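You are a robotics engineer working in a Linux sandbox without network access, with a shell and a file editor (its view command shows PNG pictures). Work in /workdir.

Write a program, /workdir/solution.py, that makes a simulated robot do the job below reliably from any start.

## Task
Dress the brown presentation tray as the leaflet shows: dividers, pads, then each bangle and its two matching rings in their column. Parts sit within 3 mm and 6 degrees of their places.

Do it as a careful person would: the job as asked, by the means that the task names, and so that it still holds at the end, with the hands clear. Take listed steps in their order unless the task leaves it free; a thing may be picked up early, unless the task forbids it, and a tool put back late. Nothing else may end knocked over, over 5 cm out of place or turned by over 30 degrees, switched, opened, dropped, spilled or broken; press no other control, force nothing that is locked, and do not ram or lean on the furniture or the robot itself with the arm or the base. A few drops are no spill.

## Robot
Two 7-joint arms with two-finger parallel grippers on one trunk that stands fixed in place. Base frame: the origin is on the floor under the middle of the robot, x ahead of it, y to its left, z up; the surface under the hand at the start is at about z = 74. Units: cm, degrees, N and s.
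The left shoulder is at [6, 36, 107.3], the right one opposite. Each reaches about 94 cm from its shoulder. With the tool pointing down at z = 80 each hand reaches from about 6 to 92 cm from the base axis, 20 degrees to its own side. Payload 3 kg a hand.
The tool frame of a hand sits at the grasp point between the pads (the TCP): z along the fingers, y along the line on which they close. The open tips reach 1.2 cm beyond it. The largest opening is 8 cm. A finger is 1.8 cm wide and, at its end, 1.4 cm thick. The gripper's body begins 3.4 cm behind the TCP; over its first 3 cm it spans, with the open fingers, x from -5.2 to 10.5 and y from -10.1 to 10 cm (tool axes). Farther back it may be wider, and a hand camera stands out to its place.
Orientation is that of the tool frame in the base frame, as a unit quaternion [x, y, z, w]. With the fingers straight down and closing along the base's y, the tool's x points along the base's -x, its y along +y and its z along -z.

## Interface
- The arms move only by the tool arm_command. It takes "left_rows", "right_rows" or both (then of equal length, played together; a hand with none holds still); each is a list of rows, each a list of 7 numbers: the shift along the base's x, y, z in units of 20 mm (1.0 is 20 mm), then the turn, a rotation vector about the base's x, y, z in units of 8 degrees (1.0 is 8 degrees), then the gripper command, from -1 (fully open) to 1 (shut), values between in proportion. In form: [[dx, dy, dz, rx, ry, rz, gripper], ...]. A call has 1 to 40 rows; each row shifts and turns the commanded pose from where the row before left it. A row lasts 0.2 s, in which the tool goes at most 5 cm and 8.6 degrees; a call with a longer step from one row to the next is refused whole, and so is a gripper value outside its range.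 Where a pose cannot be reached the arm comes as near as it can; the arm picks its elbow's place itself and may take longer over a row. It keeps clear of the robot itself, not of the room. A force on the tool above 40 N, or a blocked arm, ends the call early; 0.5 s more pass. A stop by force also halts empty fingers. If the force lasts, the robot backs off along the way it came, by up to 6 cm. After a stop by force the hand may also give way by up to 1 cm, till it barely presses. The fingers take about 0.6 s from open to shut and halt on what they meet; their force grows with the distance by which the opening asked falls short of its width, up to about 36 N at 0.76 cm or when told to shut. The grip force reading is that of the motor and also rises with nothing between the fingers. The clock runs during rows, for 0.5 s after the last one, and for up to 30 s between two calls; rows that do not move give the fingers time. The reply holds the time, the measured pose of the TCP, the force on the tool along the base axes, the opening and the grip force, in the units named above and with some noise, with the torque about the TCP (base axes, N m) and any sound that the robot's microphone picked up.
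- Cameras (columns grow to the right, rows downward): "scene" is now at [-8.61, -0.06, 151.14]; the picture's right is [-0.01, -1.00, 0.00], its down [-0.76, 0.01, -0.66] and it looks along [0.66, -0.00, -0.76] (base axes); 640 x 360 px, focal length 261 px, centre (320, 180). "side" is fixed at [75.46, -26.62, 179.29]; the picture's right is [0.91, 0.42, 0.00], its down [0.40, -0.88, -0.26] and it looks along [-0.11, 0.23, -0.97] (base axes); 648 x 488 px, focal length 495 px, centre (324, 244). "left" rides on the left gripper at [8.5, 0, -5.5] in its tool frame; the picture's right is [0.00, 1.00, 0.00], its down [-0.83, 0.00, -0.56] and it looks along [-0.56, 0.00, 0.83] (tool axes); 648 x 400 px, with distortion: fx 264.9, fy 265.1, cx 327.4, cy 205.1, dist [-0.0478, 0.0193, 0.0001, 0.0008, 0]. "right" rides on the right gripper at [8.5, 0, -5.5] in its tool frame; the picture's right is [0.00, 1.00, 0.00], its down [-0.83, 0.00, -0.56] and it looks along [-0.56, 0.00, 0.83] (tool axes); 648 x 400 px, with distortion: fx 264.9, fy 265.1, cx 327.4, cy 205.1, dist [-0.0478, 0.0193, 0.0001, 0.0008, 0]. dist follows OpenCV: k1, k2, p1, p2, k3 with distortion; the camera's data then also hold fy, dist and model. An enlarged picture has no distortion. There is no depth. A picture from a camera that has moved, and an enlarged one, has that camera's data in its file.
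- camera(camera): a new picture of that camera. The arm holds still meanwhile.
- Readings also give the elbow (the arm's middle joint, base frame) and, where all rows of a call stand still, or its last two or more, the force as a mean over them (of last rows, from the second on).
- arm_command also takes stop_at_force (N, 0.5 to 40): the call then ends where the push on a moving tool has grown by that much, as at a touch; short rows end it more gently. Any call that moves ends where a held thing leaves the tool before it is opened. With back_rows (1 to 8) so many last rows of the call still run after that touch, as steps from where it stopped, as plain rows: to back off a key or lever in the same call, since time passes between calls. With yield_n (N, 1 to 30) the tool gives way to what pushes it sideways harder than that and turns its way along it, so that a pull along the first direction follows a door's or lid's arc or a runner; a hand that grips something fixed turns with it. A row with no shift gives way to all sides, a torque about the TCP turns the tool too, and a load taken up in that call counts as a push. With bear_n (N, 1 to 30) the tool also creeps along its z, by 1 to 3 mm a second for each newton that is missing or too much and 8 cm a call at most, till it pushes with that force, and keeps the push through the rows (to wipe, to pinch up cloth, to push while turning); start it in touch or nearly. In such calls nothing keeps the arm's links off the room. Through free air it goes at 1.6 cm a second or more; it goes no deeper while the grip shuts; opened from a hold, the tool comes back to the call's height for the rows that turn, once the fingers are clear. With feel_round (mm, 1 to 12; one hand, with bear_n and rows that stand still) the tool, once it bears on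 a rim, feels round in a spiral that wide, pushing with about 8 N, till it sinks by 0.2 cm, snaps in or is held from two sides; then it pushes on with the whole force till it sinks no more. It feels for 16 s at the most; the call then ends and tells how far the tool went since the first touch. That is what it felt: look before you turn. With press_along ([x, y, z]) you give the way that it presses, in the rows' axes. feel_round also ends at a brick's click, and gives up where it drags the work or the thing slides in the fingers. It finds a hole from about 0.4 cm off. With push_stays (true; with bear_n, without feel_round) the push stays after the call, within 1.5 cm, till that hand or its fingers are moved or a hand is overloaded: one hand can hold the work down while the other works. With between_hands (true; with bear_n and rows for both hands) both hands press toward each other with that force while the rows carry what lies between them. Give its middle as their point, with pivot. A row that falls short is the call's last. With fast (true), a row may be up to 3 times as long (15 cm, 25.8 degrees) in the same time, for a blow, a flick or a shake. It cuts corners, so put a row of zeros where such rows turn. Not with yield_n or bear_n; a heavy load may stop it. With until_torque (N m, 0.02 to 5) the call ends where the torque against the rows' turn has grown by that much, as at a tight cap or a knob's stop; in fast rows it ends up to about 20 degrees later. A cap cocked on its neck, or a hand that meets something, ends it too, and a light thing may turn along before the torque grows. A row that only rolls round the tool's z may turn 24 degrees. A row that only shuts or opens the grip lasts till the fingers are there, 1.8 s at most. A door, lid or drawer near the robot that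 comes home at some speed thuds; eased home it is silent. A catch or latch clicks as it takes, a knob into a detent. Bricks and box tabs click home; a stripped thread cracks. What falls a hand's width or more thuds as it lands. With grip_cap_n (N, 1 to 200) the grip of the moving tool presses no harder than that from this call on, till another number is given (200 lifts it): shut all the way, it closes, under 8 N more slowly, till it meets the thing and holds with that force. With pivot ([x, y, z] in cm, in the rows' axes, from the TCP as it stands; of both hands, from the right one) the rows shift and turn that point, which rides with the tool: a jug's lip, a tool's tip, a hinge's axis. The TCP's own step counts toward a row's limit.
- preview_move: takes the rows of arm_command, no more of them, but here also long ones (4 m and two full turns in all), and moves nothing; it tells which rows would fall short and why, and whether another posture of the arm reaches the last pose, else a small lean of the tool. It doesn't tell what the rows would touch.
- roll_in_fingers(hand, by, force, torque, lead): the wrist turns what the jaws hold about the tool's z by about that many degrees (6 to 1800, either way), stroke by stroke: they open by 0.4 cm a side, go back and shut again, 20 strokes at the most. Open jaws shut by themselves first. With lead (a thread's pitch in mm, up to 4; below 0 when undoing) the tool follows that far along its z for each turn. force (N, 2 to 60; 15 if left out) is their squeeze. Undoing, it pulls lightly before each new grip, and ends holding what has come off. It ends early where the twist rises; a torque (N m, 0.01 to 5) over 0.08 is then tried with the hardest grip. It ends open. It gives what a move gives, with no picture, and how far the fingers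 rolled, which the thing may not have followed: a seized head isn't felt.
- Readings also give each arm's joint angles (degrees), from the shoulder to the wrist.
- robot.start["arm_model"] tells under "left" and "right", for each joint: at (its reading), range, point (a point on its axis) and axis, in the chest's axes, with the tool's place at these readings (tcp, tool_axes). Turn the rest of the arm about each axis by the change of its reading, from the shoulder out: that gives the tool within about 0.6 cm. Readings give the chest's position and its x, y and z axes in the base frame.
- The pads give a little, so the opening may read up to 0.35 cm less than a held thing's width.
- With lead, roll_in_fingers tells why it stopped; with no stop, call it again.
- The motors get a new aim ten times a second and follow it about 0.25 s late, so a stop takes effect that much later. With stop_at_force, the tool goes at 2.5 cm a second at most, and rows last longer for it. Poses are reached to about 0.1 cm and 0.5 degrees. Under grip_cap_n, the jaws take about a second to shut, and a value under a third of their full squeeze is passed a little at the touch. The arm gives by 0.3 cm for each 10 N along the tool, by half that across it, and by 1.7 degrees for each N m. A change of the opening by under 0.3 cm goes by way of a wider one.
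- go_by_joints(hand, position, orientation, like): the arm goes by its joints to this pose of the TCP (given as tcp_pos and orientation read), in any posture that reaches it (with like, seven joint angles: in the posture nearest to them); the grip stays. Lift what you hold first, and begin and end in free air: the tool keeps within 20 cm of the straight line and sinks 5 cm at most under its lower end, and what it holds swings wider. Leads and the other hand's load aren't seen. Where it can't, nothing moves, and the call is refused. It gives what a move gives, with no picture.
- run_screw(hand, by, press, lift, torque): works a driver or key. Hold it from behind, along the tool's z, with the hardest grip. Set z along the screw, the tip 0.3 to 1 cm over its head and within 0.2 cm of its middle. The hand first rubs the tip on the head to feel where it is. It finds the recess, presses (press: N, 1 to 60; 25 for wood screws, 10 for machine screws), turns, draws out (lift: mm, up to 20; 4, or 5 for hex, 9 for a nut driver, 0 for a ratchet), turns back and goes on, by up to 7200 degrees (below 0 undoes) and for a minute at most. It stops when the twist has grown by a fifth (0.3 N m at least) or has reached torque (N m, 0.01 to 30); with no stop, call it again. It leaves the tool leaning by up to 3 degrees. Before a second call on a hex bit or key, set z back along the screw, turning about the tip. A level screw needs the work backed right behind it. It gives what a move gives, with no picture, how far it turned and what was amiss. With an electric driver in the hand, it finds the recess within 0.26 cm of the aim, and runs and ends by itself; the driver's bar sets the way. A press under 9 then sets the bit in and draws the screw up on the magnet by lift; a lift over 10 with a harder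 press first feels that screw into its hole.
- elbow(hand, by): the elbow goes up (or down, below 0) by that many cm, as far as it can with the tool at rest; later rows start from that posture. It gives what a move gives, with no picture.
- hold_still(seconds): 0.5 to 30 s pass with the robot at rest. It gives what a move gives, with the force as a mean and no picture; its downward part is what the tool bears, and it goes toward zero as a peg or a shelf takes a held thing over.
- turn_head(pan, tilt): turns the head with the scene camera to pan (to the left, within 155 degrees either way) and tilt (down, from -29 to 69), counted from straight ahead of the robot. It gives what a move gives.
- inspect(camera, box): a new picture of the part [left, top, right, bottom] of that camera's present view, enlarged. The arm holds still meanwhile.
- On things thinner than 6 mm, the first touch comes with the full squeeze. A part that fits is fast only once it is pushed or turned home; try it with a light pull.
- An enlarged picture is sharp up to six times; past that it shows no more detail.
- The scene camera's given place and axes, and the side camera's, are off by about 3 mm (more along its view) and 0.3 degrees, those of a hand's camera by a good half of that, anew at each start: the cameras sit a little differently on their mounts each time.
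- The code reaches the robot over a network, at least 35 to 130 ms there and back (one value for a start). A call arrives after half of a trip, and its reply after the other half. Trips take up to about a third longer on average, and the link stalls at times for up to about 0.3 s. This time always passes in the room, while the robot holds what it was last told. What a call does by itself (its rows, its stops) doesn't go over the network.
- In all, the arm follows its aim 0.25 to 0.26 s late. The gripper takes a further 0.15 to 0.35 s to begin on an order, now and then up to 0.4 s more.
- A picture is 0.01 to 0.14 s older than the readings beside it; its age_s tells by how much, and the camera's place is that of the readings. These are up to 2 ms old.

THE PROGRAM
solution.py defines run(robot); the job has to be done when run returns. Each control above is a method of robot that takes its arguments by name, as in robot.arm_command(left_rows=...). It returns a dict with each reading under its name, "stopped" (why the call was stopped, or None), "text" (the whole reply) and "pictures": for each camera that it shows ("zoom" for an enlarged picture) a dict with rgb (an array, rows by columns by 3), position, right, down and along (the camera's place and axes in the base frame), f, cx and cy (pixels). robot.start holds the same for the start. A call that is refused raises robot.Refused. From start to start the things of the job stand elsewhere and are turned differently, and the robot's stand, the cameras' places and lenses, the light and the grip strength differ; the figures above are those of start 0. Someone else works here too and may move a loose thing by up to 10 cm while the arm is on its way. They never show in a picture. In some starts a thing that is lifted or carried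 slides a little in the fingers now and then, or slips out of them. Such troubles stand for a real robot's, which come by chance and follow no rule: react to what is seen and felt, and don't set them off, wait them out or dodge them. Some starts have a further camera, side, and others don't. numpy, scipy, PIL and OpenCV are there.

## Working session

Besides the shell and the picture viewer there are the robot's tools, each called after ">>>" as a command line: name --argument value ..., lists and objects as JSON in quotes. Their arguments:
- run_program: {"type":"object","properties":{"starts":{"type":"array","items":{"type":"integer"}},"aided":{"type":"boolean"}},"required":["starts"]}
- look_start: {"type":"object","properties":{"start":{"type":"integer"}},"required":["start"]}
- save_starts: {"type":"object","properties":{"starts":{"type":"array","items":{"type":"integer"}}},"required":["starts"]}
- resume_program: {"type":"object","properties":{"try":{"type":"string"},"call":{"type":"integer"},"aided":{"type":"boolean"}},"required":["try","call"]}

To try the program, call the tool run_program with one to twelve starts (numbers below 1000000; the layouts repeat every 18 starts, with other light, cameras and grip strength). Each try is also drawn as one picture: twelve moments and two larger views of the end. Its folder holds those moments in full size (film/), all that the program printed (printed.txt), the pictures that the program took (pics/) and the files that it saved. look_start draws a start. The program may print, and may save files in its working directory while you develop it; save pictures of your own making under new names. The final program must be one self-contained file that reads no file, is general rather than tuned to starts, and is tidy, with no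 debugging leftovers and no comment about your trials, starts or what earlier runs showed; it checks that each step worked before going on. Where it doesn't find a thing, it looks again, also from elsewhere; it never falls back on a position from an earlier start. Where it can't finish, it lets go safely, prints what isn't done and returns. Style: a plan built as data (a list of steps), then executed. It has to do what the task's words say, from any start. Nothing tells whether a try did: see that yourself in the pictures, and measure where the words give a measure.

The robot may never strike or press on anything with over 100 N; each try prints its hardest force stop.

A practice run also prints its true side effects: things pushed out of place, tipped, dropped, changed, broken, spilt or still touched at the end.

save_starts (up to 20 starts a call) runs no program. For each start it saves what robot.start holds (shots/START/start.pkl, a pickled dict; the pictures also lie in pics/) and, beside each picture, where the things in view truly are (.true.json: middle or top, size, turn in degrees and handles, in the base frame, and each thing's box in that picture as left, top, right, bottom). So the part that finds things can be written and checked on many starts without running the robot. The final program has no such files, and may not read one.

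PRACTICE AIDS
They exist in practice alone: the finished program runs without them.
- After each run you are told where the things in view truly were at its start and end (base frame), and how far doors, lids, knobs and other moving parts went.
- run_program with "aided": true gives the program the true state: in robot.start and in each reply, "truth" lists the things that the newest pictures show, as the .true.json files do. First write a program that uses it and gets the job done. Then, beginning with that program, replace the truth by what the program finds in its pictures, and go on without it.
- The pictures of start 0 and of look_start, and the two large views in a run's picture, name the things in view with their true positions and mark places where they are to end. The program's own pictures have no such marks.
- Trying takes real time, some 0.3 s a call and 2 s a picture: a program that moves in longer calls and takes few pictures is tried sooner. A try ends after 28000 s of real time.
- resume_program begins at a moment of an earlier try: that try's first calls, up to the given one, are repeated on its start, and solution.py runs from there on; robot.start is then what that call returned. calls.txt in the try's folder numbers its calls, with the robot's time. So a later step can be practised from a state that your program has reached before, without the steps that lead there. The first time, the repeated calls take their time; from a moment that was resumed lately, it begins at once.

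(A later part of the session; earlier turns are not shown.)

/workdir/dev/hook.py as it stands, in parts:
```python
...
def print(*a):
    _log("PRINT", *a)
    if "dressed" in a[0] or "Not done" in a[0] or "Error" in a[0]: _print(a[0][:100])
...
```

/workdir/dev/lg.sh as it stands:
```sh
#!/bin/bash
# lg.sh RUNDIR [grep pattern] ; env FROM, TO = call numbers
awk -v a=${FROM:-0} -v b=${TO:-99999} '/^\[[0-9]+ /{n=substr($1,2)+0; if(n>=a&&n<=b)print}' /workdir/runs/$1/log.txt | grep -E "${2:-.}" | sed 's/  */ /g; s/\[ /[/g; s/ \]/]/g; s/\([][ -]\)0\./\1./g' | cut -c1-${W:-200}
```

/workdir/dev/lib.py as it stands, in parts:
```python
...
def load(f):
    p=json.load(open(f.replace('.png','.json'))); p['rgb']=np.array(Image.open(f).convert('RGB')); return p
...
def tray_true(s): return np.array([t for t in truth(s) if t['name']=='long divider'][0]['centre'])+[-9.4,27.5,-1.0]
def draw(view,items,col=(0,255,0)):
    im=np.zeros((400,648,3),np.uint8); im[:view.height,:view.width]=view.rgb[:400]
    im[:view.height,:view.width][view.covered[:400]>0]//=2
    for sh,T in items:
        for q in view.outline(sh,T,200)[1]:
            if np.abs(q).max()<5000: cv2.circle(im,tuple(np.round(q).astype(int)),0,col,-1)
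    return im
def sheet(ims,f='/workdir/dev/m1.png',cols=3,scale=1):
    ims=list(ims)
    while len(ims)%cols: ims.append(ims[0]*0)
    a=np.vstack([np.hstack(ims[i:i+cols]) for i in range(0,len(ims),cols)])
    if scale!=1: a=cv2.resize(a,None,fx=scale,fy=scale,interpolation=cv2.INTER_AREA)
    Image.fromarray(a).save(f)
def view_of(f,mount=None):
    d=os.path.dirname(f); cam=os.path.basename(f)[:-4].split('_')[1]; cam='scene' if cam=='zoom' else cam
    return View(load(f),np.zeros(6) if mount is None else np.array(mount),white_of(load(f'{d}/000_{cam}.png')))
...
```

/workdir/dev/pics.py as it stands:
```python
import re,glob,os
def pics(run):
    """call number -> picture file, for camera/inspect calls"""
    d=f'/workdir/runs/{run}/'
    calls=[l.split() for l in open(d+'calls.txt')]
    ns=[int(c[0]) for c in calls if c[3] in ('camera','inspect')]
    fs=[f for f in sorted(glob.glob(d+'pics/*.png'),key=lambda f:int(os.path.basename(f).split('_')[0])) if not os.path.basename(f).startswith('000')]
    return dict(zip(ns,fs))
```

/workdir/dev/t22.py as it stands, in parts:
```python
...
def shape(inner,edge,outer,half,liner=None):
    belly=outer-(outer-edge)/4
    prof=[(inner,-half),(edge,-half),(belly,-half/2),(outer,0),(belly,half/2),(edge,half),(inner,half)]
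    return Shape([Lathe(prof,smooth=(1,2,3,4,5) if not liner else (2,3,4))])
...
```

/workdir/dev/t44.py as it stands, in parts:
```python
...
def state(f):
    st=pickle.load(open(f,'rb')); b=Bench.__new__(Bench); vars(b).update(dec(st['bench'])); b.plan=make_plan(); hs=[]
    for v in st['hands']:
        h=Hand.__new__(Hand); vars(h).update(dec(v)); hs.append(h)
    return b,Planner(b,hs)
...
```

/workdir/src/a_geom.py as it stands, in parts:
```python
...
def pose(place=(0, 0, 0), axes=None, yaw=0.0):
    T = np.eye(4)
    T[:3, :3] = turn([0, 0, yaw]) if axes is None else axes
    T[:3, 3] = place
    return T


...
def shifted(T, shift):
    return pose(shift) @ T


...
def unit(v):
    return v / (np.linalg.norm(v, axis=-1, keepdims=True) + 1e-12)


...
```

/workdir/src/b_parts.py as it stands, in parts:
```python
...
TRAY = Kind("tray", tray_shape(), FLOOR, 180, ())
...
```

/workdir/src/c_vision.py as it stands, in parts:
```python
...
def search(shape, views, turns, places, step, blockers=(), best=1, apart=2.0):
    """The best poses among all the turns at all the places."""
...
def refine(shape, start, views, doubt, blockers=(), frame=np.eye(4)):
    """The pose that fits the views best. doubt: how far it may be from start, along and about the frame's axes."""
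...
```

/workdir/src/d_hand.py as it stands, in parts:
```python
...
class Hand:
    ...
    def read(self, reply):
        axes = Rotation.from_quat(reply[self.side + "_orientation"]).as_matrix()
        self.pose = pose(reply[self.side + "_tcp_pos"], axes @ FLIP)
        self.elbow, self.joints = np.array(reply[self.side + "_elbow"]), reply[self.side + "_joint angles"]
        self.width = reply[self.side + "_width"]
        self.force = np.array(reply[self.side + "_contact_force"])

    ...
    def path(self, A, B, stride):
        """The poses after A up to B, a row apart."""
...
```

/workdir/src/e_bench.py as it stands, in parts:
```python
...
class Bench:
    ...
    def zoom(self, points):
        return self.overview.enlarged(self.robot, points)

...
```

```bash
cd /workdir && W=190 FROM=262 TO=350 dev/lg.sh 027_start197 | grep -vE 'elbow' | head -70
```

```text
[263 510s] near False [85.59 42.84 75.65] yaw .0 tilt 13.8 [.36, .06] est-true [-9.01 3.04 .85]
[264 510s] choose left cost 3.1/1.6 pick [85.56 42.84 76.4] yaw .1 tilt 2.3 put [76.89 -1.55 79.76] yaw -29.9 tilt 16.0 
[266 512s] sight [94.47 39.89 74.94] yaw .2 tilt 1.6 q .66 est-true [-.13 .09 .14]
[267 512s] choose left cost 38.0/4.8 pick [93.92 39.91 75.44] yaw -179.0 tilt 48.0 put [49.04 5.64 76.2] yaw -149.9 tilt 24.0 RELAY 
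[269 523s] near True [94.51 39.85 74.93] yaw .2 tilt .9 [.69, .75] est-true [-.09 .05 .13]
[270 523s] choose left cost 37.0/4.8 pick [93.96 39.85 75.44] yaw -179.4 tilt 47.6 put [49.04 5.64 76.2] yaw -149.9 tilt 24.0 RELAY 
[271 523s] near True [94.52 39.84 74.93] yaw .2 tilt 1.2 [.7, .76] est-true [-.08 .04 .13]
[273 529s] feel True off [.07 -.02 2.19] f [. .3 .8]
[276 533s] TROUBLE the fingers met something on the way down 
[276 533s] PRINT green bangle: the fingers met something on the way down
[276 533s] STEP green bangle cpu 85
[277 533s] choose left cost 41.0/4.8 pick [93.97 39.85 75.44] yaw -179.3 tilt 47.4 put [49.04 5.64 76.2] yaw -149.9 tilt 24.0 RELAY 
[278 533s] sight [94.54 39.82 75.] yaw .2 tilt .5 q .73 est-true [-.06 .02 .2]
[280 537s] near True [94.55 39.83 74.97] yaw .2 tilt 1.0 [.74, .76] est-true [-.05 .03 .17]
[281 537s] choose left cost 37.9/4.8 pick [94. 39.83 75.48] yaw -179.6 tilt 47.0 put [49.04 5.64 76.2] yaw -149.9 tilt 24.0 RELAY 
[282 537s] near True [94.55 39.83 74.96] yaw .2 tilt 1.3 [.75, .77] est-true [-.05 .03 .16]
[284 542s] feel True off [.04 -.05 2.47] f [-.6 -.8 -.3]
[287 546s] TROUBLE the fingers met something on the way down 
[287 546s] PRINT green bangle: the fingers met something on the way down
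[287 546s] STEP green bangle cpu 90
[288 546s] choose left cost 41.8/4.8 pick [94. 39.83 75.47] yaw -179.6 tilt 46.7 put [49.04 5.64 76.2] yaw -149.9 tilt 24.0 RELAY 
[290 549s] sight [94.55 39.83 75.01] yaw .2 tilt .5 q .72 est-true [-.05 .03 .21]
[292 551s] near True [94.55 39.83 74.98] yaw .2 tilt 1.0 [.74, .76] est-true [-.05 .03 .18]
[293 551s] choose left cost 41.7/4.8 pick [94. 39.83 75.49] yaw -179.6 tilt 47.0 put [49.04 5.64 76.2] yaw -149.9 tilt 24.0 RELAY 
[294 551s] near True [94.55 39.83 74.97] yaw .2 tilt 1.3 [.75, .76] est-true [-.05 .03 .17]
[296 556s] feel True off [-.05 . 2.05] f [-.5 .1 .8]
[299 560s] TROUBLE the fingers met something on the way down 
[299 560s] PRINT green bangle: the fingers met something on the way down
[299 560s] STEP green bangle cpu 94
[300 560s] choose left cost 45.2/4.8 pick [94. 39.83 75.48] yaw -179.6 tilt 46.7 put [49.04 5.64 76.2] yaw -149.9 tilt 24.0 RELAY 
[301 560s] sight [94.54 39.79 74.99] yaw .2 tilt .6 q .73 est-true [-.06 -.01 .19]
[303 564s] near True [94.55 39.8 74.96] yaw .2 tilt 1.1 [.73, .76] est-true [-.05 . .16]
[304 564s] choose left cost 46.6/4.8 pick [94. 39.8 75.47] yaw -179.7 tilt 46.9 put [49.04 5.64 76.2] yaw -149.9 tilt 24.0 RELAY 
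[305 564s] near True [94.55 39.8 74.96] yaw .2 tilt 1.4 [.75, .76] est-true [-.05 -. .16]
[307 570s] feel True off [.08 -.03 2.3] f [-.4 -.8 .2]
[310 573s] TROUBLE the fingers met something on the way down 
[310 573s] PRINT green bangle: the fingers met something on the way down
[310 573s] STEP green bangle cpu 99
[311 573s] choose left cost 50.1/4.8 pick [94.01 39.8 75.47] yaw -179.8 tilt 46.6 put [49.04 5.64 76.2] yaw -149.9 tilt 24.0 RELAY 
[313 577s] sight [94.54 39.83 75.] yaw .2 tilt .5 q .72 est-true [-.06 .03 .2]
[315 579s] near True [94.55 39.82 74.97] yaw .2 tilt 1.1 [.73, .76] est-true [-.05 .02 .17]
[316 579s] choose left cost 50.0/4.8 pick [94. 39.82 75.48] yaw -179.6 tilt 47.0 put [49.04 5.64 76.2] yaw -149.9 tilt 24.0 RELAY 
[317 579s] near True [94.56 39.81 74.96] yaw .2 tilt 1.4 [.74, .76] est-true [-.04 .01 .16]
[319 586s] feel False off [.01 -.06 .06] f [.6 . -.1]
[320 588s] took w 6.41 err [-.06 .05 .04] f [-.1 .2 .3]
[323 598s] feel True off [.13 -.13 1.89] f [-.1 .7 .2]
[323 598s] aside [49.46 5.63 76.2] yaw -150.0 tilt .0
[328 608s] choose right cost 1.6/0.0 pick [49.46 5.63 76.95] yaw 30.0 tilt .0 put [77.07 -1.65 79.51] yaw 30.1 tilt .0 
[330 613s] sight [49.23 5.65 74.81] yaw -150.0 tilt .1 q .70 est-true [.03 -.05 .01]
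[332 615s] near True [49.29 5.7 74.6] yaw -150.0 tilt .6 [.68, .66] est-true [.09 . -.2]
[334 620s] feel False off [-.05 -.06 -.01] f [.6 -.9 -.1]
[335 622s] took w 6.44 err [-.07 -.03 -.01] f [-.6 -.1 .1]
[337 626s] tray True [73.35 5.71 75.41] yaw .3 tilt .1 [.66, .76] .56
[337 626s] held [-.13 -.02 .1 -1.09 -.16 .] w 6.44 [.58, .58] est-true [-.04 -.05 -.13]
[339 630s] feel True off [.03 -.02 1.72] f [.3 . 1.]
[339 630s] pressed True off [.03 -.02 1.32] [.22 .14 .13]
[344 635s] tray True [73.35 5.7 75.41] yaw .2 tilt .1 [.58, .78] .71
[344 635s] in_place green bangle True [.03 -.03 -. .01 .07 .] q .54 TRUE [.05 -.1 .]
[344 635s] STEP left red ring cpu 107
[346 640s] choose left cost 1.2/0.0 pick [65.4 -13.45 76.69] yaw -89.9 tilt .1 put [69.56 14.98 77.82] yaw -89.8 tilt .1 
[349 645s] sight [65.52 -13.49 76.29] yaw .1 tilt .0 q .62 est-true [.02 .01 -.11]
```

```bash
cd /workdir && sed -n 268,276p runs/027_start197/calls.txt | cut -c1-400; ls runs/027_start197/pics | sed -n 1,200p | tr '\n' ' ' | cut -c1-1500; echo; ls runs/027_start185/pics | head -40 | tr '\n' ' '; cat dev/lib.py; python - <<'E'
import pickle
J=pickle.load(open('/workdir/runs/027_start197/joints.pkl','rb'))
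for j in J:
    if 269<=j[0]<=276 or 315<=j[0]<=320: print(j[0],j[1],j[2],j[4])
E
```

```text
268 523.1 s arm_command
269 523.2 s camera
270 525.6 s preview_move
271 525.7 s camera
272 527.3 s arm_command
273 529.0 s arm_command
274 529.9 s arm_command
275 531.3 s arm_command
276 532.9 s arm_command
000_left.json 000_left.png 000_right.json 000_right.png 000_scene.json 000_scene.png 000_side.json 000_side.png 003_scene.json 003_scene.png 004_zoom.json 004_zoom.png 008_left.json 008_left.png 011_left.json 011_left.png 015_left.json 015_left.png 018_left.json 018_left.png 025_right.json 025_right.png 028_right.json 028_right.png 032_right.json 032_right.png 035_right.json 035_right.png 039_scene.json 039_scene.png 040_zoom.json 040_zoom.png 041_zoom.json 041_zoom.png 042_zoom.json 042_zoom.png 044_zoom.json 044_zoom.png 045_zoom.json 045_zoom.png 047_zoom.json 047_zoom.png 048_zoom.json 048_zoom.png 054_right.json 054_right.png 057_right.json 057_right.png 063_right.json 063_right.png 064_zoom.json 064_zoom.png 072_right.json 072_right.png 075_right.json 075_right.png 080_right.json 080_right.png 082_right.json 082_right.png 088_right.json 088_right.png 089_zoom.json 089_zoom.png 100_right.json 100_right.png 103_right.json 103_right.png 108_right.json 108_right.png 110_right.json 110_right.png 116_right.json 116_right.png 117_zoom.json 117_zoom.png 127_right.json 127_right.png 130_right.json 130_right.png 135_left.json 135_left.png 137_left.json 137_left.png 143_left.json 143_left.png 151_left.json 151_left.png 154_left.json 154_left.png 156_left.json 156_left.png 162_left.json 162_left.png 169_left.json 169_left.png 172_left.json 172_left.png 174_left.json 174_left.png 185_left.json 185_left.png 188_left.json 188_left.png 190_left.json 190_left.png 196_left.json 196_left.

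000_left.json 000_left.png 000_right.json 000_right.png 000_scene.json 000_scene.png 000_side.json 000_side.png 003_scene.json 003_scene.png 004_zoom.json 004_zoom.png 008_left.json 008_left.png 011_left.json 011_left.png 015_left.json 015_left.png 019_left.json 019_left.png 024_right.json 024_right.png 028_right.json 028_right.png 031_right.json 031_right.png 036_right.json 036_right.png 039_scene.json 039_scene.png 040_zoom.json 040_zoom.png 041_zoom.json 041_zoom.png 042_zoom.json 042_zoom.png 044_zoom.json 044_zoom.png 046_zoom.json 046_zoom.png import json,glob,os,pickle,time
from PIL import Image
import cv2
for _f in sorted(glob.glob('/workdir/src/[a-y]_*.py')): exec(compile(open(_f).read(),_f,'exec'))
np.set_printoptions(precision=2,suppress=True,linewidth=160)
def load(f):
    p=json.load(open(f.replace('.png','.json'))); p['rgb']=np.array(Image.open(f).convert('RGB')); return p
def truth(s):
    th={}
    for f in glob.glob(f'/workdir/shots/{s%18}/pics/*.true.json'):
        for t in json.load(open(f))['things']: th[(t['name'],tuple(t['centre']))]=t
    return list(th.values())
def tray_true(s): return np.array([t for t in truth(s) if t['name']=='long divider'][0]['centre'])+[-9.4,27.5,-1.0]
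def draw(view,items,col=(0,255,0)):
    im=np.zeros((400,648,3),np.uint8); im[:view.height,:view.width]=view.rgb[:400]
    im[:view.height,:view.width][view.covered[:400]>0]//=2
    for sh,T in items:
        for q in view.outline(sh,T,200)[1]:
            if np.abs(q).max()<5000: cv2.circle(im,tuple(np.round(q).astype(int)),0,col,-1)
    return im
def sheet(ims,f='/workdir/dev/m1.png',cols=3,scale=1):
    ims=list(ims)
    while len(ims)%cols: ims.append(ims[0]*0)
    a=np.vstack([np.hstack(ims[i:i+cols]) for i in range(0,len(ims),cols)])
    if scale!=1: a=cv2.resize(a,None,fx=scale,fy=scale,interpolation=cv2.INTER_AREA)
    Image.fromarray(a).save(f)
def view_of(f,mount=None):
    d=os.path.dirname(f); cam=os.path.basename(f)[:-4].split('_')[1]; cam='scene' if cam=='zoom' else cam
    return View(load(f),np.zeros(6) if mount is None else np.array(mount),white_of(load(f'{d}/000_{cam}.png')))
def crop(view,items,centre,half=60,z=4):
    c=np.round(view.project(np.array(centre,float))).astype(int); x0=int(np.clip(c[0]-half,0,view.width-2*half)); y0=int(np.clip(c[1]-half,0,view.height-2*half))
    im=cv2.resize(view.rgb[y0:y0+2*half,x0:x0+2*half],None,fx=z,fy=z,interpolation=cv2.INTER_CUBIC)
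    for sh,T in items:
        for q in view.outline(sh,T,400)[1]:
            if np.abs(q).max()<5000: cv2.circle(im,tuple(np.round((q-[x0,y0]+.5)*z-.5).astype(int)),1,(0,255,0),-1)
    return im
from pics import pics
272 arm_command [-15.2, 83.1, 20.4, 47.1, -44.2, 5.9, -158.0] [94.07, 39.87, 78.51]
273 arm_command [-14.9, 84.8, 20.7, 45.3, -43.9, 6.0, -158.8] [94.04, 39.83, 77.63]
274 arm_command [-14.9, 84.7, 20.6, 45.3, -44.0, 6.0, -158.7] [94.05, 39.81, 77.65]
275 arm_command [-15.8, 78.9, 19.8, 51.3, -44.9, 5.9, -156.3] [94.12, 39.85, 80.77]
276 arm_command [-17.1, 72.2, 20.0, 57.7, -45.6, 6.5, -154.6] [94.06, 39.85, 84.82]
318 arm_command [-15.4, 82.9, 21.0, 47.0, -44.9, 7.4, -158.3] [94.08, 39.83, 78.53]
319 arm_command [-14.1, 89.8, 22.9, 38.9, -43.1, 8.6, -162.5] [94.02, 39.76, 75.54]
320 arm_command [-14.0, 89.8, 22.9, 38.9, -43.1, 8.6, -162.5] [94.02, 39.77, 75.55]
```

```bash
cd /workdir/dev && cat pics.py; ls ../runs/027_start185/pics | grep png | head -30 | tr '\n' ' '; python - <<'E'
from lib import *
d='/workdir/runs/027_start185/pics/'
fs=sorted(glob.glob(d+'*zoom.png'))
print([os.path.basename(f) for f in fs])
ims=[]
for f in [fs[0],fs[1],fs[8],fs[9]]:
    im=np.array(Image.open(f).convert('RGB')); print(f,im.shape); c=np.zeros((400,648,3),np.uint8); c[:im.shape[0],:im.shape[1]]=im[:400,:648]; ims.append(c)
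sheet(ims,cols=2)
E
```

```text
import re,glob,os
def pics(run):
    """call number -> picture file, for camera/inspect calls"""
    d=f'/workdir/runs/{run}/'
    calls=[l.split() for l in open(d+'calls.txt')]
    ns=[int(c[0]) for c in calls if c[3] in ('camera','inspect')]
    fs=[f for f in sorted(glob.glob(d+'pics/*.png'),key=lambda f:int(os.path.basename(f).split('_')[0])) if not os.path.basename(f).startswith('000')]
    return dict(zip(ns,fs))
000_left.png 000_right.png 000_scene.png 000_side.png 003_scene.png 004_zoom.png 008_left.png 011_left.png 015_left.png 019_left.png 024_right.png 028_right.png 031_right.png 036_right.png 039_scene.png 040_zoom.png 041_zoom.png 042_zoom.png 044_zoom.png 046_zoom.png 047_zoom.png 049_zoom.png 055_right.png 058_right.png 064_right.png 065_zoom.png 077_scene.png 078_zoom.png 080_right.png 081_zoom.png ['004_zoom.png', '040_zoom.png', '041_zoom.png', '042_zoom.png', '044_zoom.png', '046_zoom.png', '047_zoom.png', '049_zoom.png', '065_zoom.png', '078_zoom.png', '081_zoom.png', '097_zoom.png', '098_zoom.png', '099_zoom.png', '102_zoom.png', '103_zoom.png', '104_zoom.png', '107_zoom.png', '129_zoom.png', '141_zoom.png', '144_zoom.png', '160_zoom.png', '180_zoom.png', '192_zoom.png', '195_zoom.png', '205_zoom.png', '220_zoom.png', '519_zoom.png']
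/workdir/runs/027_start185/pics/004_zoom.png (360, 640, 3)
/workdir/runs/027_start185/pics/040_zoom.png (360, 640, 3)
/workdir/runs/027_start185/pics/065_zoom.png (360, 640, 3)
/workdir/runs/027_start185/pics/078_zoom.png (360, 640, 3)
```

View /workdir/dev/m1.png

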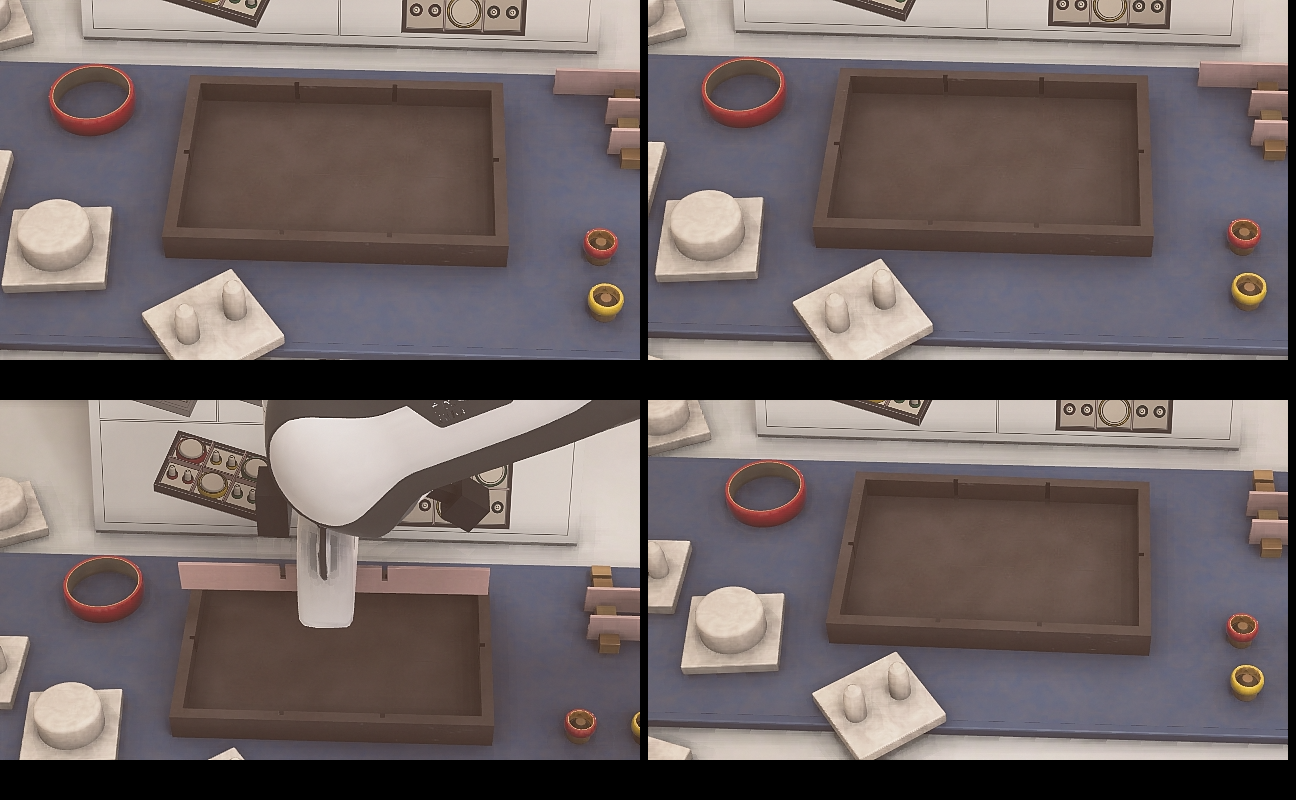

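```bash
cd /workdir/dev && cat > t45.py <<'E'
from lib import *
import re,sys
seen=set(); rows=[]
for d in sorted(glob.glob('/workdir/runs/0[12]*_start*')):
    s=int(d.split('start')[1])
    if s in seen or not os.path.exists(d+'/log.txt'): continue
    m=re.search(r'head tray \[(.*?)\] yaw (\S+)',open(d+'/log.txt').read())
    fs=sorted(glob.glob(d+'/pics/*zoom.png'))
    if not m or not fs: continue
    seen.add(s)
    T=pose(np.array(m[1].split(),float),yaw=float(m[2])); v=view_of(fs[0]); true=tray_true(s)
    a=refine(TRAY.shape,T,[v],(0.4,0.4,0.02,0.05,0.05,1.5))
    out=[]
    for doubt in ((0.6,0.4,0.6,0.05,0.05,1.5),):
        b=refine(TRAY.shape,T,[v],doubt); ray=b.pose[:3,3]-v.eye; sh=ray*(75.5-b.pose[2,3])/ray[2]
        out+= [b.quality, np.linalg.norm(sh)*np.sign(sh[2]), *(b.pose[:3,3]+sh-true)[:2]]
    best=max((refine(TRAY.shape,shifted(T,unit(T[:3,3]-v.eye)*k),[v],(0.3,0.3,0.3,0.05,0.05,1.5)) for k in (-1.6,-.8,0,.8,1.6)),key=lambda f:f.quality)
    print(s,f'fixed q {a.quality:.2f}',(a.pose[:3,3]-true)[:2],'free',np.array(out),f'multi {best.quality:.2f} {(75.5-best.pose[2,3])/.76:.2f}',flush=True)
E
python t45.py
```

```text
10 fixed q 0.65 [ 0.12 -0.31] free [ 0.9  -0.86  0.15 -0.22] multi 0.90 -0.78
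6 fixed q 0.86 [0.08 0.  ] free [0.89 0.26 0.04 0.  ] multi 0.89 0.24
7 fixed q 0.64 [-0.69  0.34] free [ 0.9   0.71 -0.73  0.29] multi 0.90 0.70
8 fixed q 0.87 [ 0.26 -0.04] free [ 0.91 -0.3   0.29 -0.03] multi 0.91 -0.27
9 fixed q 0.83 [0.35 0.56] free [ 0.87 -0.33  0.39  0.56] multi 0.87 -0.29
1 fixed q 0.63 [-0.97  0.21] free [ 0.8   0.64 -1.05  0.21] multi 0.80 0.53
11 fixed q 0.74 [0.28 0.4 ] free [ 0.91 -0.6   0.34  0.43] multi 0.91 -0.57
12 fixed q 0.79 [0.79 0.64] free [ 0.87 -0.52  0.85  0.65] multi 0.87 -0.38
14 fixed q 0.85 [0.42 0.02] free [ 0.91 -0.42  0.48  0.02] multi 0.91 -0.41
17 fixed q 0.69 [ 0.75 -0.05] free [ 0.9  -0.79  0.78  0.02] multi 0.90 -0.67
13 fixed q 0.87 [-0.5   0.42] free [ 0.88  0.19 -0.52  0.42] multi 0.88 0.12
15 fixed q 0.89 [ 0.13 -0.7 ] free [ 0.89 -0.04  0.14 -0.7 ] multi 0.89 -0.03
2 fixed q 0.79 [0.11 0.06] free [ 0.9  -0.52  0.16  0.07] multi 0.90 -0.53
3 fixed q 0.92 [ 0.05 -0.11] free [ 0.92  0.07  0.04 -0.11] multi 0.92 0.06
4 fixed q 0.82 [0.65 0.17] free [ 0.89 -0.44  0.71  0.17] multi 0.89 -0.33
100 fixed q 0.63 [ 0.57 -0.22] free [ 0.89 -0.76  0.62 -0.17] multi 0.89 -0.74
101 fixed q 0.88 [0.43 0.17] free [0.88 0.06 0.42 0.17] multi 0.88 0.11
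102 fixed q 0.66 [ 0.73 -0.19] free [ 0.85 -0.73  0.8  -0.18] multi 0.85 -0.61
103 fixed q 0.87 [0.14 0.31] free [ 0.9  -0.2   0.16  0.31] multi 0.90 -0.22
104 fixed q 0.86 [ 0.02 -0.04] free [ 0.9   0.27 -0.01 -0.04] multi 0.90 0.23
105 fixed q 0.70 [ 0.63 -0.06] free [ 0.89 -0.65  0.67 -0.01] multi 0.89 -0.58
106 fixed q 0.47 [ 0.57 -0.21] free [ 0.87 -0.97  0.66 -0.12] multi 0.88 -0.88
107 fixed q 0.58 [0.65 0.22] free [ 0.89 -1.08  0.69  0.32] multi 0.89 -0.92
109 fixed q 0.75 [ 0.6  -0.01] free [ 0.78 -0.34  0.64 -0.  ] multi 0.78 -0.21
112 fixed q 0.86 [-0.18 -0.32] free [ 0.87  0.13 -0.2  -0.32] multi 0.87 0.11
110 fixed q 0.70 [ 0.31 -0.07] free [ 0.91 -0.67  0.35 -0.03] multi 0.91 -0.61
111 fixed q 0.87 [-0.39  0.16] free [ 0.9   0.27 -0.42  0.16] multi 0.90 0.24
113 fixed q 0.87 [-0.49  0.24] free [ 0.91 -0.3  -0.46  0.24] multi 0.91 -0.22
114 fixed q 0.80 [0.13 0.03] free [ 0.91 -0.5   0.18  0.04] multi 0.91 -0.46
115 fixed q 0.85 [0.62 0.52] free [ 0.89 -0.31  0.66  0.52] multi 0.89 -0.28
120 fixed q 0.59 [1.14 0.29] free [ 0.88 -0.85  1.19  0.35] multi 0.88 -0.72
121 fixed q 0.67 [1.18 0.65] free [ 0.82 -0.62  1.27  0.66] multi 0.83 -0.48
122 fixed q 0.75 [-0.24 -0.97] free [ 0.84  0.55 -0.29 -0.98] multi 0.85 0.53
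123 fixed q 0.77 [0.48 0.  ] free [ 0.89 -0.56  0.52  0.04] multi 0.90 -0.49
124 fixed q 0.83 [-0.4  -0.97] free [ 0.86  0.28 -0.44 -0.97] multi 0.86 0.25
125 fixed q 0.84 [0.05 0.15] free [0.91 0.37 0.01 0.15] multi 0.91 0.38
126 fixed q 0.62 [ 0.62 -0.51] free [ 0.91 -0.98  0.65 -0.41] multi 0.91 -0.91
127 fixed q 0.73 [-0.35  0.23] free [ 0.84 -0.58 -0.31  0.26] multi 0.84 -0.42
128 fixed q 0.84 [0.14 0.02] free [ 0.92 -0.44  0.19  0.03] multi 0.92 -0.45
129 fixed q 0.63 [ 0.63 -0.41] free [ 0.88 -0.74  0.68 -0.36] multi 0.87 -0.70
130 fixed q 0.82 [-0.23  0.26] free [ 0.85  0.34 -0.27  0.25] multi 0.85 0.29
131 fixed q 0.90 [-0.08 -0.18] free [ 0.9   0.08 -0.09 -0.18] multi 0.90 0.07
0 fixed q 0.90 [-0.08  0.15] free [ 0.9   0.08 -0.09  0.15] multi 0.90 0.07
5 fixed q 0.66 [ 0.37 -0.04] free [ 0.89 -0.72  0.41  0.02] multi 0.89 -0.65
140 fixed q 0.89 [ 0.1  -0.29] free [ 0.9  -0.15  0.12 -0.29] multi 0.90 -0.13
141 fixed q 0.86 [-0.25 -0.18] free [ 0.88 -0.25 -0.22 -0.18] multi 0.88 -0.22
142 fixed q 0.73 [ 0.28 -0.29] free [ 0.89 -0.61  0.32 -0.26] multi 0.89 -0.61
143 fixed q 0.81 [0.4  0.12] free [ 0.89 -0.47  0.46  0.12] multi 0.89 -0.40
144 fixed q 0.83 [0.   0.36] free [ 0.9   0.35 -0.04  0.36] multi 0.90 0.31
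145 fixed q 0.79 [0.32 0.47] free [ 0.79 -0.05  0.32  0.47] multi 0.79 -0.04
146 fixed q 0.90 [-0.24  0.6 ] free [ 0.91 -0.09 -0.23  0.6 ] multi 0.91 -0.09
147 fixed q 0.76 [0.03 0.13] free [ 0.89  0.53 -0.03  0.13] multi 0.89 0.47
148 fixed q 0.86 [0.27 0.33] free [ 0.89 -0.32  0.3   0.34] multi 0.89 -0.27
149 fixed q 0.81 [-0.26  1.05] free [ 0.86 -0.3  -0.23  1.05] multi 0.86 -0.32
150 fixed q 0.62 [ 0.82 -0.74] free [ 0.89 -0.8   0.86 -0.68] multi 0.89 -0.73
151 fixed q 0.80 [-0.16  0.01] free [ 0.88  0.38 -0.2   0.  ] multi 0.88 0.40
160 fixed q 0.89 [0.37 0.06] free [0.89 0.07 0.36 0.06] multi 0.89 0.12
161 fixed q 0.70 [0.   0.49] free [ 0.9  -0.69  0.04  0.44] multi 0.90 -0.64
162 fixed q 0.88 [0.7  0.24] free [0.88 0.01 0.7  0.24] multi 0.88 0.00
163 fixed q 0.79 [0.53 0.42] free [ 0.79 -0.11  0.55  0.42] multi 0.79 -0.03
164 fixed q 0.81 [0.31 0.03] free [ 0.89 -0.45  0.36  0.04] multi 0.89 -0.41
165 fixed q 0.89 [0.24 0.33] free [0.9  0.14 0.22 0.33] multi 0.90 0.12
166 fixed q 0.86 [-0.44 -0.3 ] free [ 0.88  0.26 -0.47 -0.3 ] multi 0.88 0.22
167 fixed q 0.90 [-0.34  0.23] free [ 0.91  0.09 -0.35  0.23] multi 0.91 0.08
168 fixed q 0.90 [0.03 0.1 ] free [ 0.9  -0.06  0.03  0.1 ] multi 0.90 -0.05
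169 fixed q 0.88 [0.42 0.36] free [ 0.9  -0.17  0.44  0.36] multi 0.90 -0.16
170 fixed q 0.87 [ 0.33 -0.52] free [ 0.88  0.14  0.31 -0.53] multi 0.89 0.18
171 fixed q 0.89 [0.   0.16] free [ 0.91 -0.21  0.04  0.16] multi 0.91 -0.18
172 fixed q 0.80 [ 0.41 -0.51] free [ 0.91 -0.47  0.46 -0.51] multi 0.91 -0.43
173 fixed q 0.47 [-1.01  0.21] free [ 0.86  1.25 -0.85  0.09] multi 0.86 1.15
181 fixed q 0.62 [ 0.73 -0.76] free [ 0.8  -0.84  0.77 -0.69] multi 0.80 -0.69
182 fixed q 0.91 [0.36 0.21] free [ 0.91 -0.06  0.36  0.21] multi 0.91 -0.05
183 fixed q 0.58 [0.81 0.77] free [ 0.9  -0.96  0.85  0.68] multi 0.90 -0.84
184 fixed q 0.74 [0.67 0.3 ] free [ 0.87 -0.58  0.73  0.32] multi 0.87 -0.49
185 fixed q 0.45 [1.21 0.66] free [ 0.89 -1.34  1.31  0.52] multi 0.89 -1.26
189 fixed q 0.81 [-0.26  0.14] free [ 0.9   0.45 -0.32  0.14] multi 0.90 0.45
191 fixed q 0.63 [-0.33 -0.1 ] free [ 0.9   0.93 -0.36 -0.19] multi 0.90 0.87
192 fixed q 0.87 [-0.39  0.09] free [ 0.89 -0.13 -0.37  0.09] multi 0.89 -0.16
194 fixed q 0.75 [-0.43 -0.29] free [ 0.87  0.56 -0.49 -0.29] multi 0.87 0.47
196 fixed q 0.75 [0.34 0.61] free [ 0.91 -0.57  0.37  0.56] multi 0.91 -0.56
197 fixed q 0.74 [-0.02  0.29] free [ 0.87  0.59 -0.07  0.28] multi 0.87 0.57
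199 fixed q 0.67 [19.55  2.9 ] free [ 0.67 -0.18 19.58  2.9 ] multi 0.72 -1.32
```

```bash
cd /workdir && W=170 TO=80 dev/lg.sh 027_start199 | grep -vE 'elbow' | head -24; cd dev; python - <<'E'
from lib import *
d='/workdir/runs/027_start199/pics/'
fs=sorted(glob.glob(d+'*zoom.png'))
v=view_of(fs[0]); T=pose([97.05,7.9,75.5])
import re
m=re.search(r'head tray \[(.*?)\] yaw (\S+)',open(d+'../log.txt').read()); T=pose(np.array(m[1].split(),float),yaw=float(m[2]))
o=view_of(d+'003_scene.png') if os.path.exists(d+'003_scene.png') else view_of(sorted(glob.glob(d+'*scene.png'))[1])
sheet([draw(o,[(TRAY.shape,T)]),draw(v,[(TRAY.shape,T)])],cols=2)
E
```

```text
[6 4s] head tray [97.1 8.22 75.51] yaw -.1 tilt .1 [.49]
[6 4s] tray [97.1 8.22 75.51] yaw -.1 tilt .1 mat None leaflet None
[18 22s] calib [98.71 7.18 76.3] yaw -.1 tilt .1 q .24 [.21 .44 .08 -.11 -.02 .02]
[18 22s] calib [98.7 7.75 76.91] yaw -.1 tilt .0 q .24 [.01 .32 -.3 -.15 .18 .03]
[18 22s] calib [98.73 6.12 76.18] yaw -.1 tilt .1 q .24 [.19 .38 . -.06 .12 .09]
[18 22s] calib [98.65 5.75 76.06] yaw .0 tilt .1 q .24 [.55 .1 .1 -.09 .4 .09]
[18 22s] calib [98.73 8.08 76.26] yaw -.1 tilt .1 q .24 [.21 .43 .1 -.08 .03 .06]
[18 22s] calib [98.74 9.95 76.28] yaw .1 tilt .0 q .26 [.27 -.15 .11 .05 -.03 -.09]
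[18 22s] PRINT finding the tray: the left hand doesn't see the tray where the head does
[31 38s] head tray [76.81 4.95 75.49] yaw .1 tilt .1 [.5]
[31 38s] tray [76.81 4.95 75.49] yaw .1 tilt .1 mat [74.81 4.77 74.] yaw .3 tilt .1 leaflet [93.53 10.32 74.38] yaw 1.8 tilt 31.3
[44 55s] calib [77.48 4.92 75.52] yaw .0 tilt .0 q .87 [-.11 .14 -.06 .03 -.02 -.04]
[58 76s] calib [77.54 4.93 75.44] yaw .0 tilt .0 q .86 [.09 -.07 .05 -.02 -.06 -.07]
[62 84s] head tray [76.81 4.95 75.49] yaw .1 tilt .1 [.5]
[68 84s] survey 18 rb 86,26 .64; cb 63,8 .70; cb 56,21 .70; cr 66,23 .62; ps 84,-23 .76; ps 81,-23 .71; pl 88,-23 .56; yr 66,-14 .73; yr 71,-19 .66; rr 71,-13 .56; cb 75,
[68 84s] STEP long divider cpu 52
[69 84s] choose right cost 14.1/9.4 pick [87.3 -22.98 77.99] yaw 91.6 tilt 25.0 put [77.51 4.56 78.51] yaw 90.0 tilt 24.0 
[72 121s] sight [86.98 -22.58 75.24] yaw 90.1 tilt .4 q .64 est-true [.07 -.08 -.01]
[74 127s] near True [86.94 -22.57 75.28] yaw 90.0 tilt .4 [.72, .85] est-true [.03 -.07 .03]
[75 127s] choose right cost 20.0/10.6 pick [86.81 -22.93 78.29] yaw 91.8 tilt 25.3 put [77.51 4.56 78.51] yaw 90.0 tilt 24.0 
[77 130s] near True [86.94 -22.57 75.28] yaw 90.0 tilt .5 [.75, .83] est-true [.03 -.07 .03]
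[79 135s] feel False off [-.1 -.12 -.02] f [-.5 . 1.2]
[80 136s] took w .27 err [-.02 .13 .02] f [-5.5 -.2 2.1]
```

View /workdir/dev/m1.png

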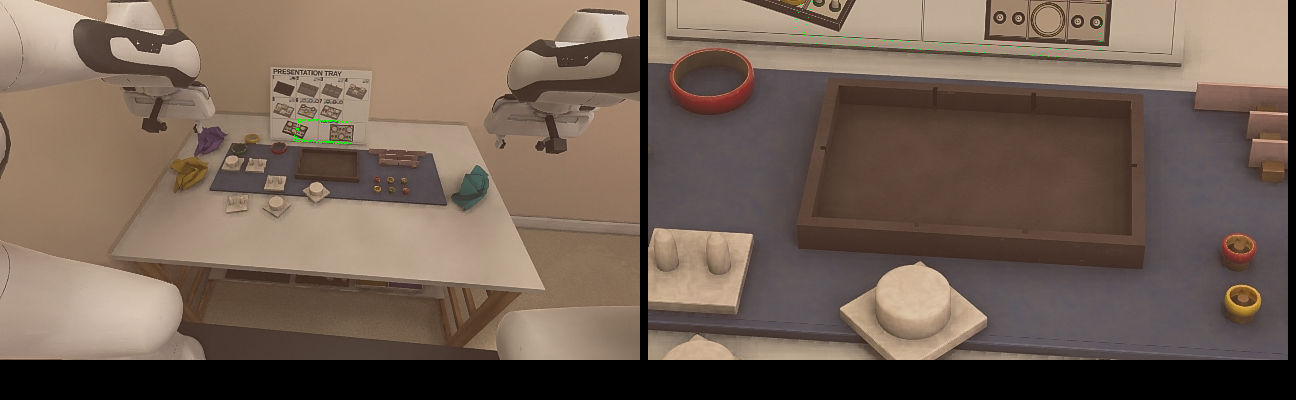

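```bash
cd /workdir/dev && cat > t46.py <<'E'
from lib import *
from t44 import state
import re,sys
Q=[]
for d in sorted(glob.glob('/workdir/runs/02[3-7]_start*')):
    if not os.path.exists(d+'/log.txt'): continue
    P=pics(os.path.basename(d)); sts=sorted(glob.glob(d+'/state_*.pkl'),key=lambda f:int(f.split('_')[-1][:-4]))
    if not sts: continue
    b,_=state(sts[0]); n0=int(sts[0].split('_')[-1][:-4])
    for m in re.finditer(r'\[(\d+) \d+s\] head tray \[(.*?)\] yaw (\S+) tilt \S+ \[(.*?)\]',open(d+'/log.txt').read()):
        n=int(m[1])
        if n<n0 and not d.endswith('199'): continue
        T=pose(np.array(m[2].split(),float),yaw=float(m[3])); v=view_of(P[n],b.mount if n>n0 else None)
        f=refine(TRAY.shape,T,[v],(0.6,0.4,0.6,0.05,0.05,1.5)); ray=f.pose[:3,3]-v.eye; sh=ray*(T[2,3]-f.pose[2,3])/ray[2]
        print(d[-12:],n,m[4],f'{f.quality:.2f} depth {np.linalg.norm(sh)*np.sign(sh[2]):.2f}',(f.pose[:3,3]+sh-T[:3,3])[:2],flush=True)
E
python t46.py
```

```text
023_start140 105 0.86 0.87 depth -0.15 [ 0. -0.]
023_start140 121 0.81 0.82 depth -0.14 [ 0. -0.]
023_start140 410 0.71 0.72 depth -0.17 [ 0. -0.]
023_start141 390 0.69 0.72 depth -0.29 [ 0. -0.]
023_start142 404 0.66 0.78 depth -0.69 [ 0.  -0.1]
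023_start143 397 0.67 0.74 depth -0.47 [-0.  0.]
023_start144 428 0.73 0.78 depth 0.25 [ 0.   -0.01]
023_start145 379 0.74 0.76 depth -0.21 [-0.01  0.  ]
023_start145 400 0.73 0.73 depth -0.11 [0. 0.]
023_start145 478 0.73 0.73 depth -0.09 [-0.    0.01]
023_start146 398 0.77 0.78 depth -0.13 [ 0.01 -0.  ]
023_start147 398 0.66 0.76 depth 0.43 [-0.  0.]
023_start148 434 0.73 0.74 depth -0.21 [0.   0.01]
023_start149 121 0.82 0.85 depth -0.23 [0.01 0.  ]
023_start149 132 0.8 0.84 depth -0.23 [ 0. -0.]
023_start149 137 0.81 0.84 depth -0.22 [-0.   -0.01]
023_start149 150 0.81 0.85 depth -0.22 [ 0. -0.]
023_start149 168 0.82 0.86 depth -0.22 [-0. -0.]
023_start150 408 0.57 0.78 depth -0.85 [ 0.02 -0.09]
023_start151 388 0.71 0.75 depth 0.24 [0. 0.]
024_start160 132 0.89 0.89 depth 0.05 [-0.  0.]
024_start165 105 0.85 0.85 depth 0.09 [-0.  0.]
024_start165 130 0.83 0.83 depth 0.09 [0.01 0.  ]
027_start181 455 0.57 0.72 depth -0.97 [ 0.01 -0.09]
027_start182 399 0.71 0.71 depth -0.12 [ 0.01 -0.  ]
027_start183 107 0.55 0.82 depth -0.96 [0.02 0.1 ]
027_start183 123 0.52 0.78 depth -0.97 [0.03 0.11]
027_start183 405 0.52 0.71 depth -1.00 [ 0.04 -0.1 ]
027_start184 387 0.63 0.74 depth -0.48 [0.01 0.01]
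027_start185 62 0.45 0.89 depth -1.34 [ 0.09 -0.15]
027_start185 88 0.54 0.87 depth -1.15 [0.02 0.13]
027_start185 117 0.54 0.85 depth -1.13 [0.02 0.12]
027_start185 134 0.56 0.85 depth -1.11 [0.02 0.12]
027_start185 162 0.55 0.84 depth -1.11 [ 0.01 -0.13]
027_start185 187 0.53 0.83 depth -1.12 [ 0.02 -0.12]
027_start185 474 0.53 0.78 depth -1.21 [0.05 0.15]
027_start189 396 0.68 0.73 depth 0.30 [-0. -0.]
027_start191 391 0.5 0.73 depth 0.83 [-0.03 -0.09]
027_start192 413 0.74 0.76 depth -0.20 [-0.    0.01]
027_start194 407 0.67 0.74 depth 0.41 [-0. -0.]
027_start196 412 0.68 0.80 depth -0.56 [ 0.   -0.09]
027_start197 469 0.71 0.79 depth 0.47 [ 0. -0.]
027_start199 6 0.49 0.51 depth -0.78 [-0.   -0.08]
027_start199 31 0.5 0.77 depth 1.09 [-0.04 -0.11]
027_start199 62 0.5 0.78 depth 1.09 [-0.04 -0.11]
027_start199 438 0.51 0.63 depth 0.99 [-0.09 -0.1 ]
```

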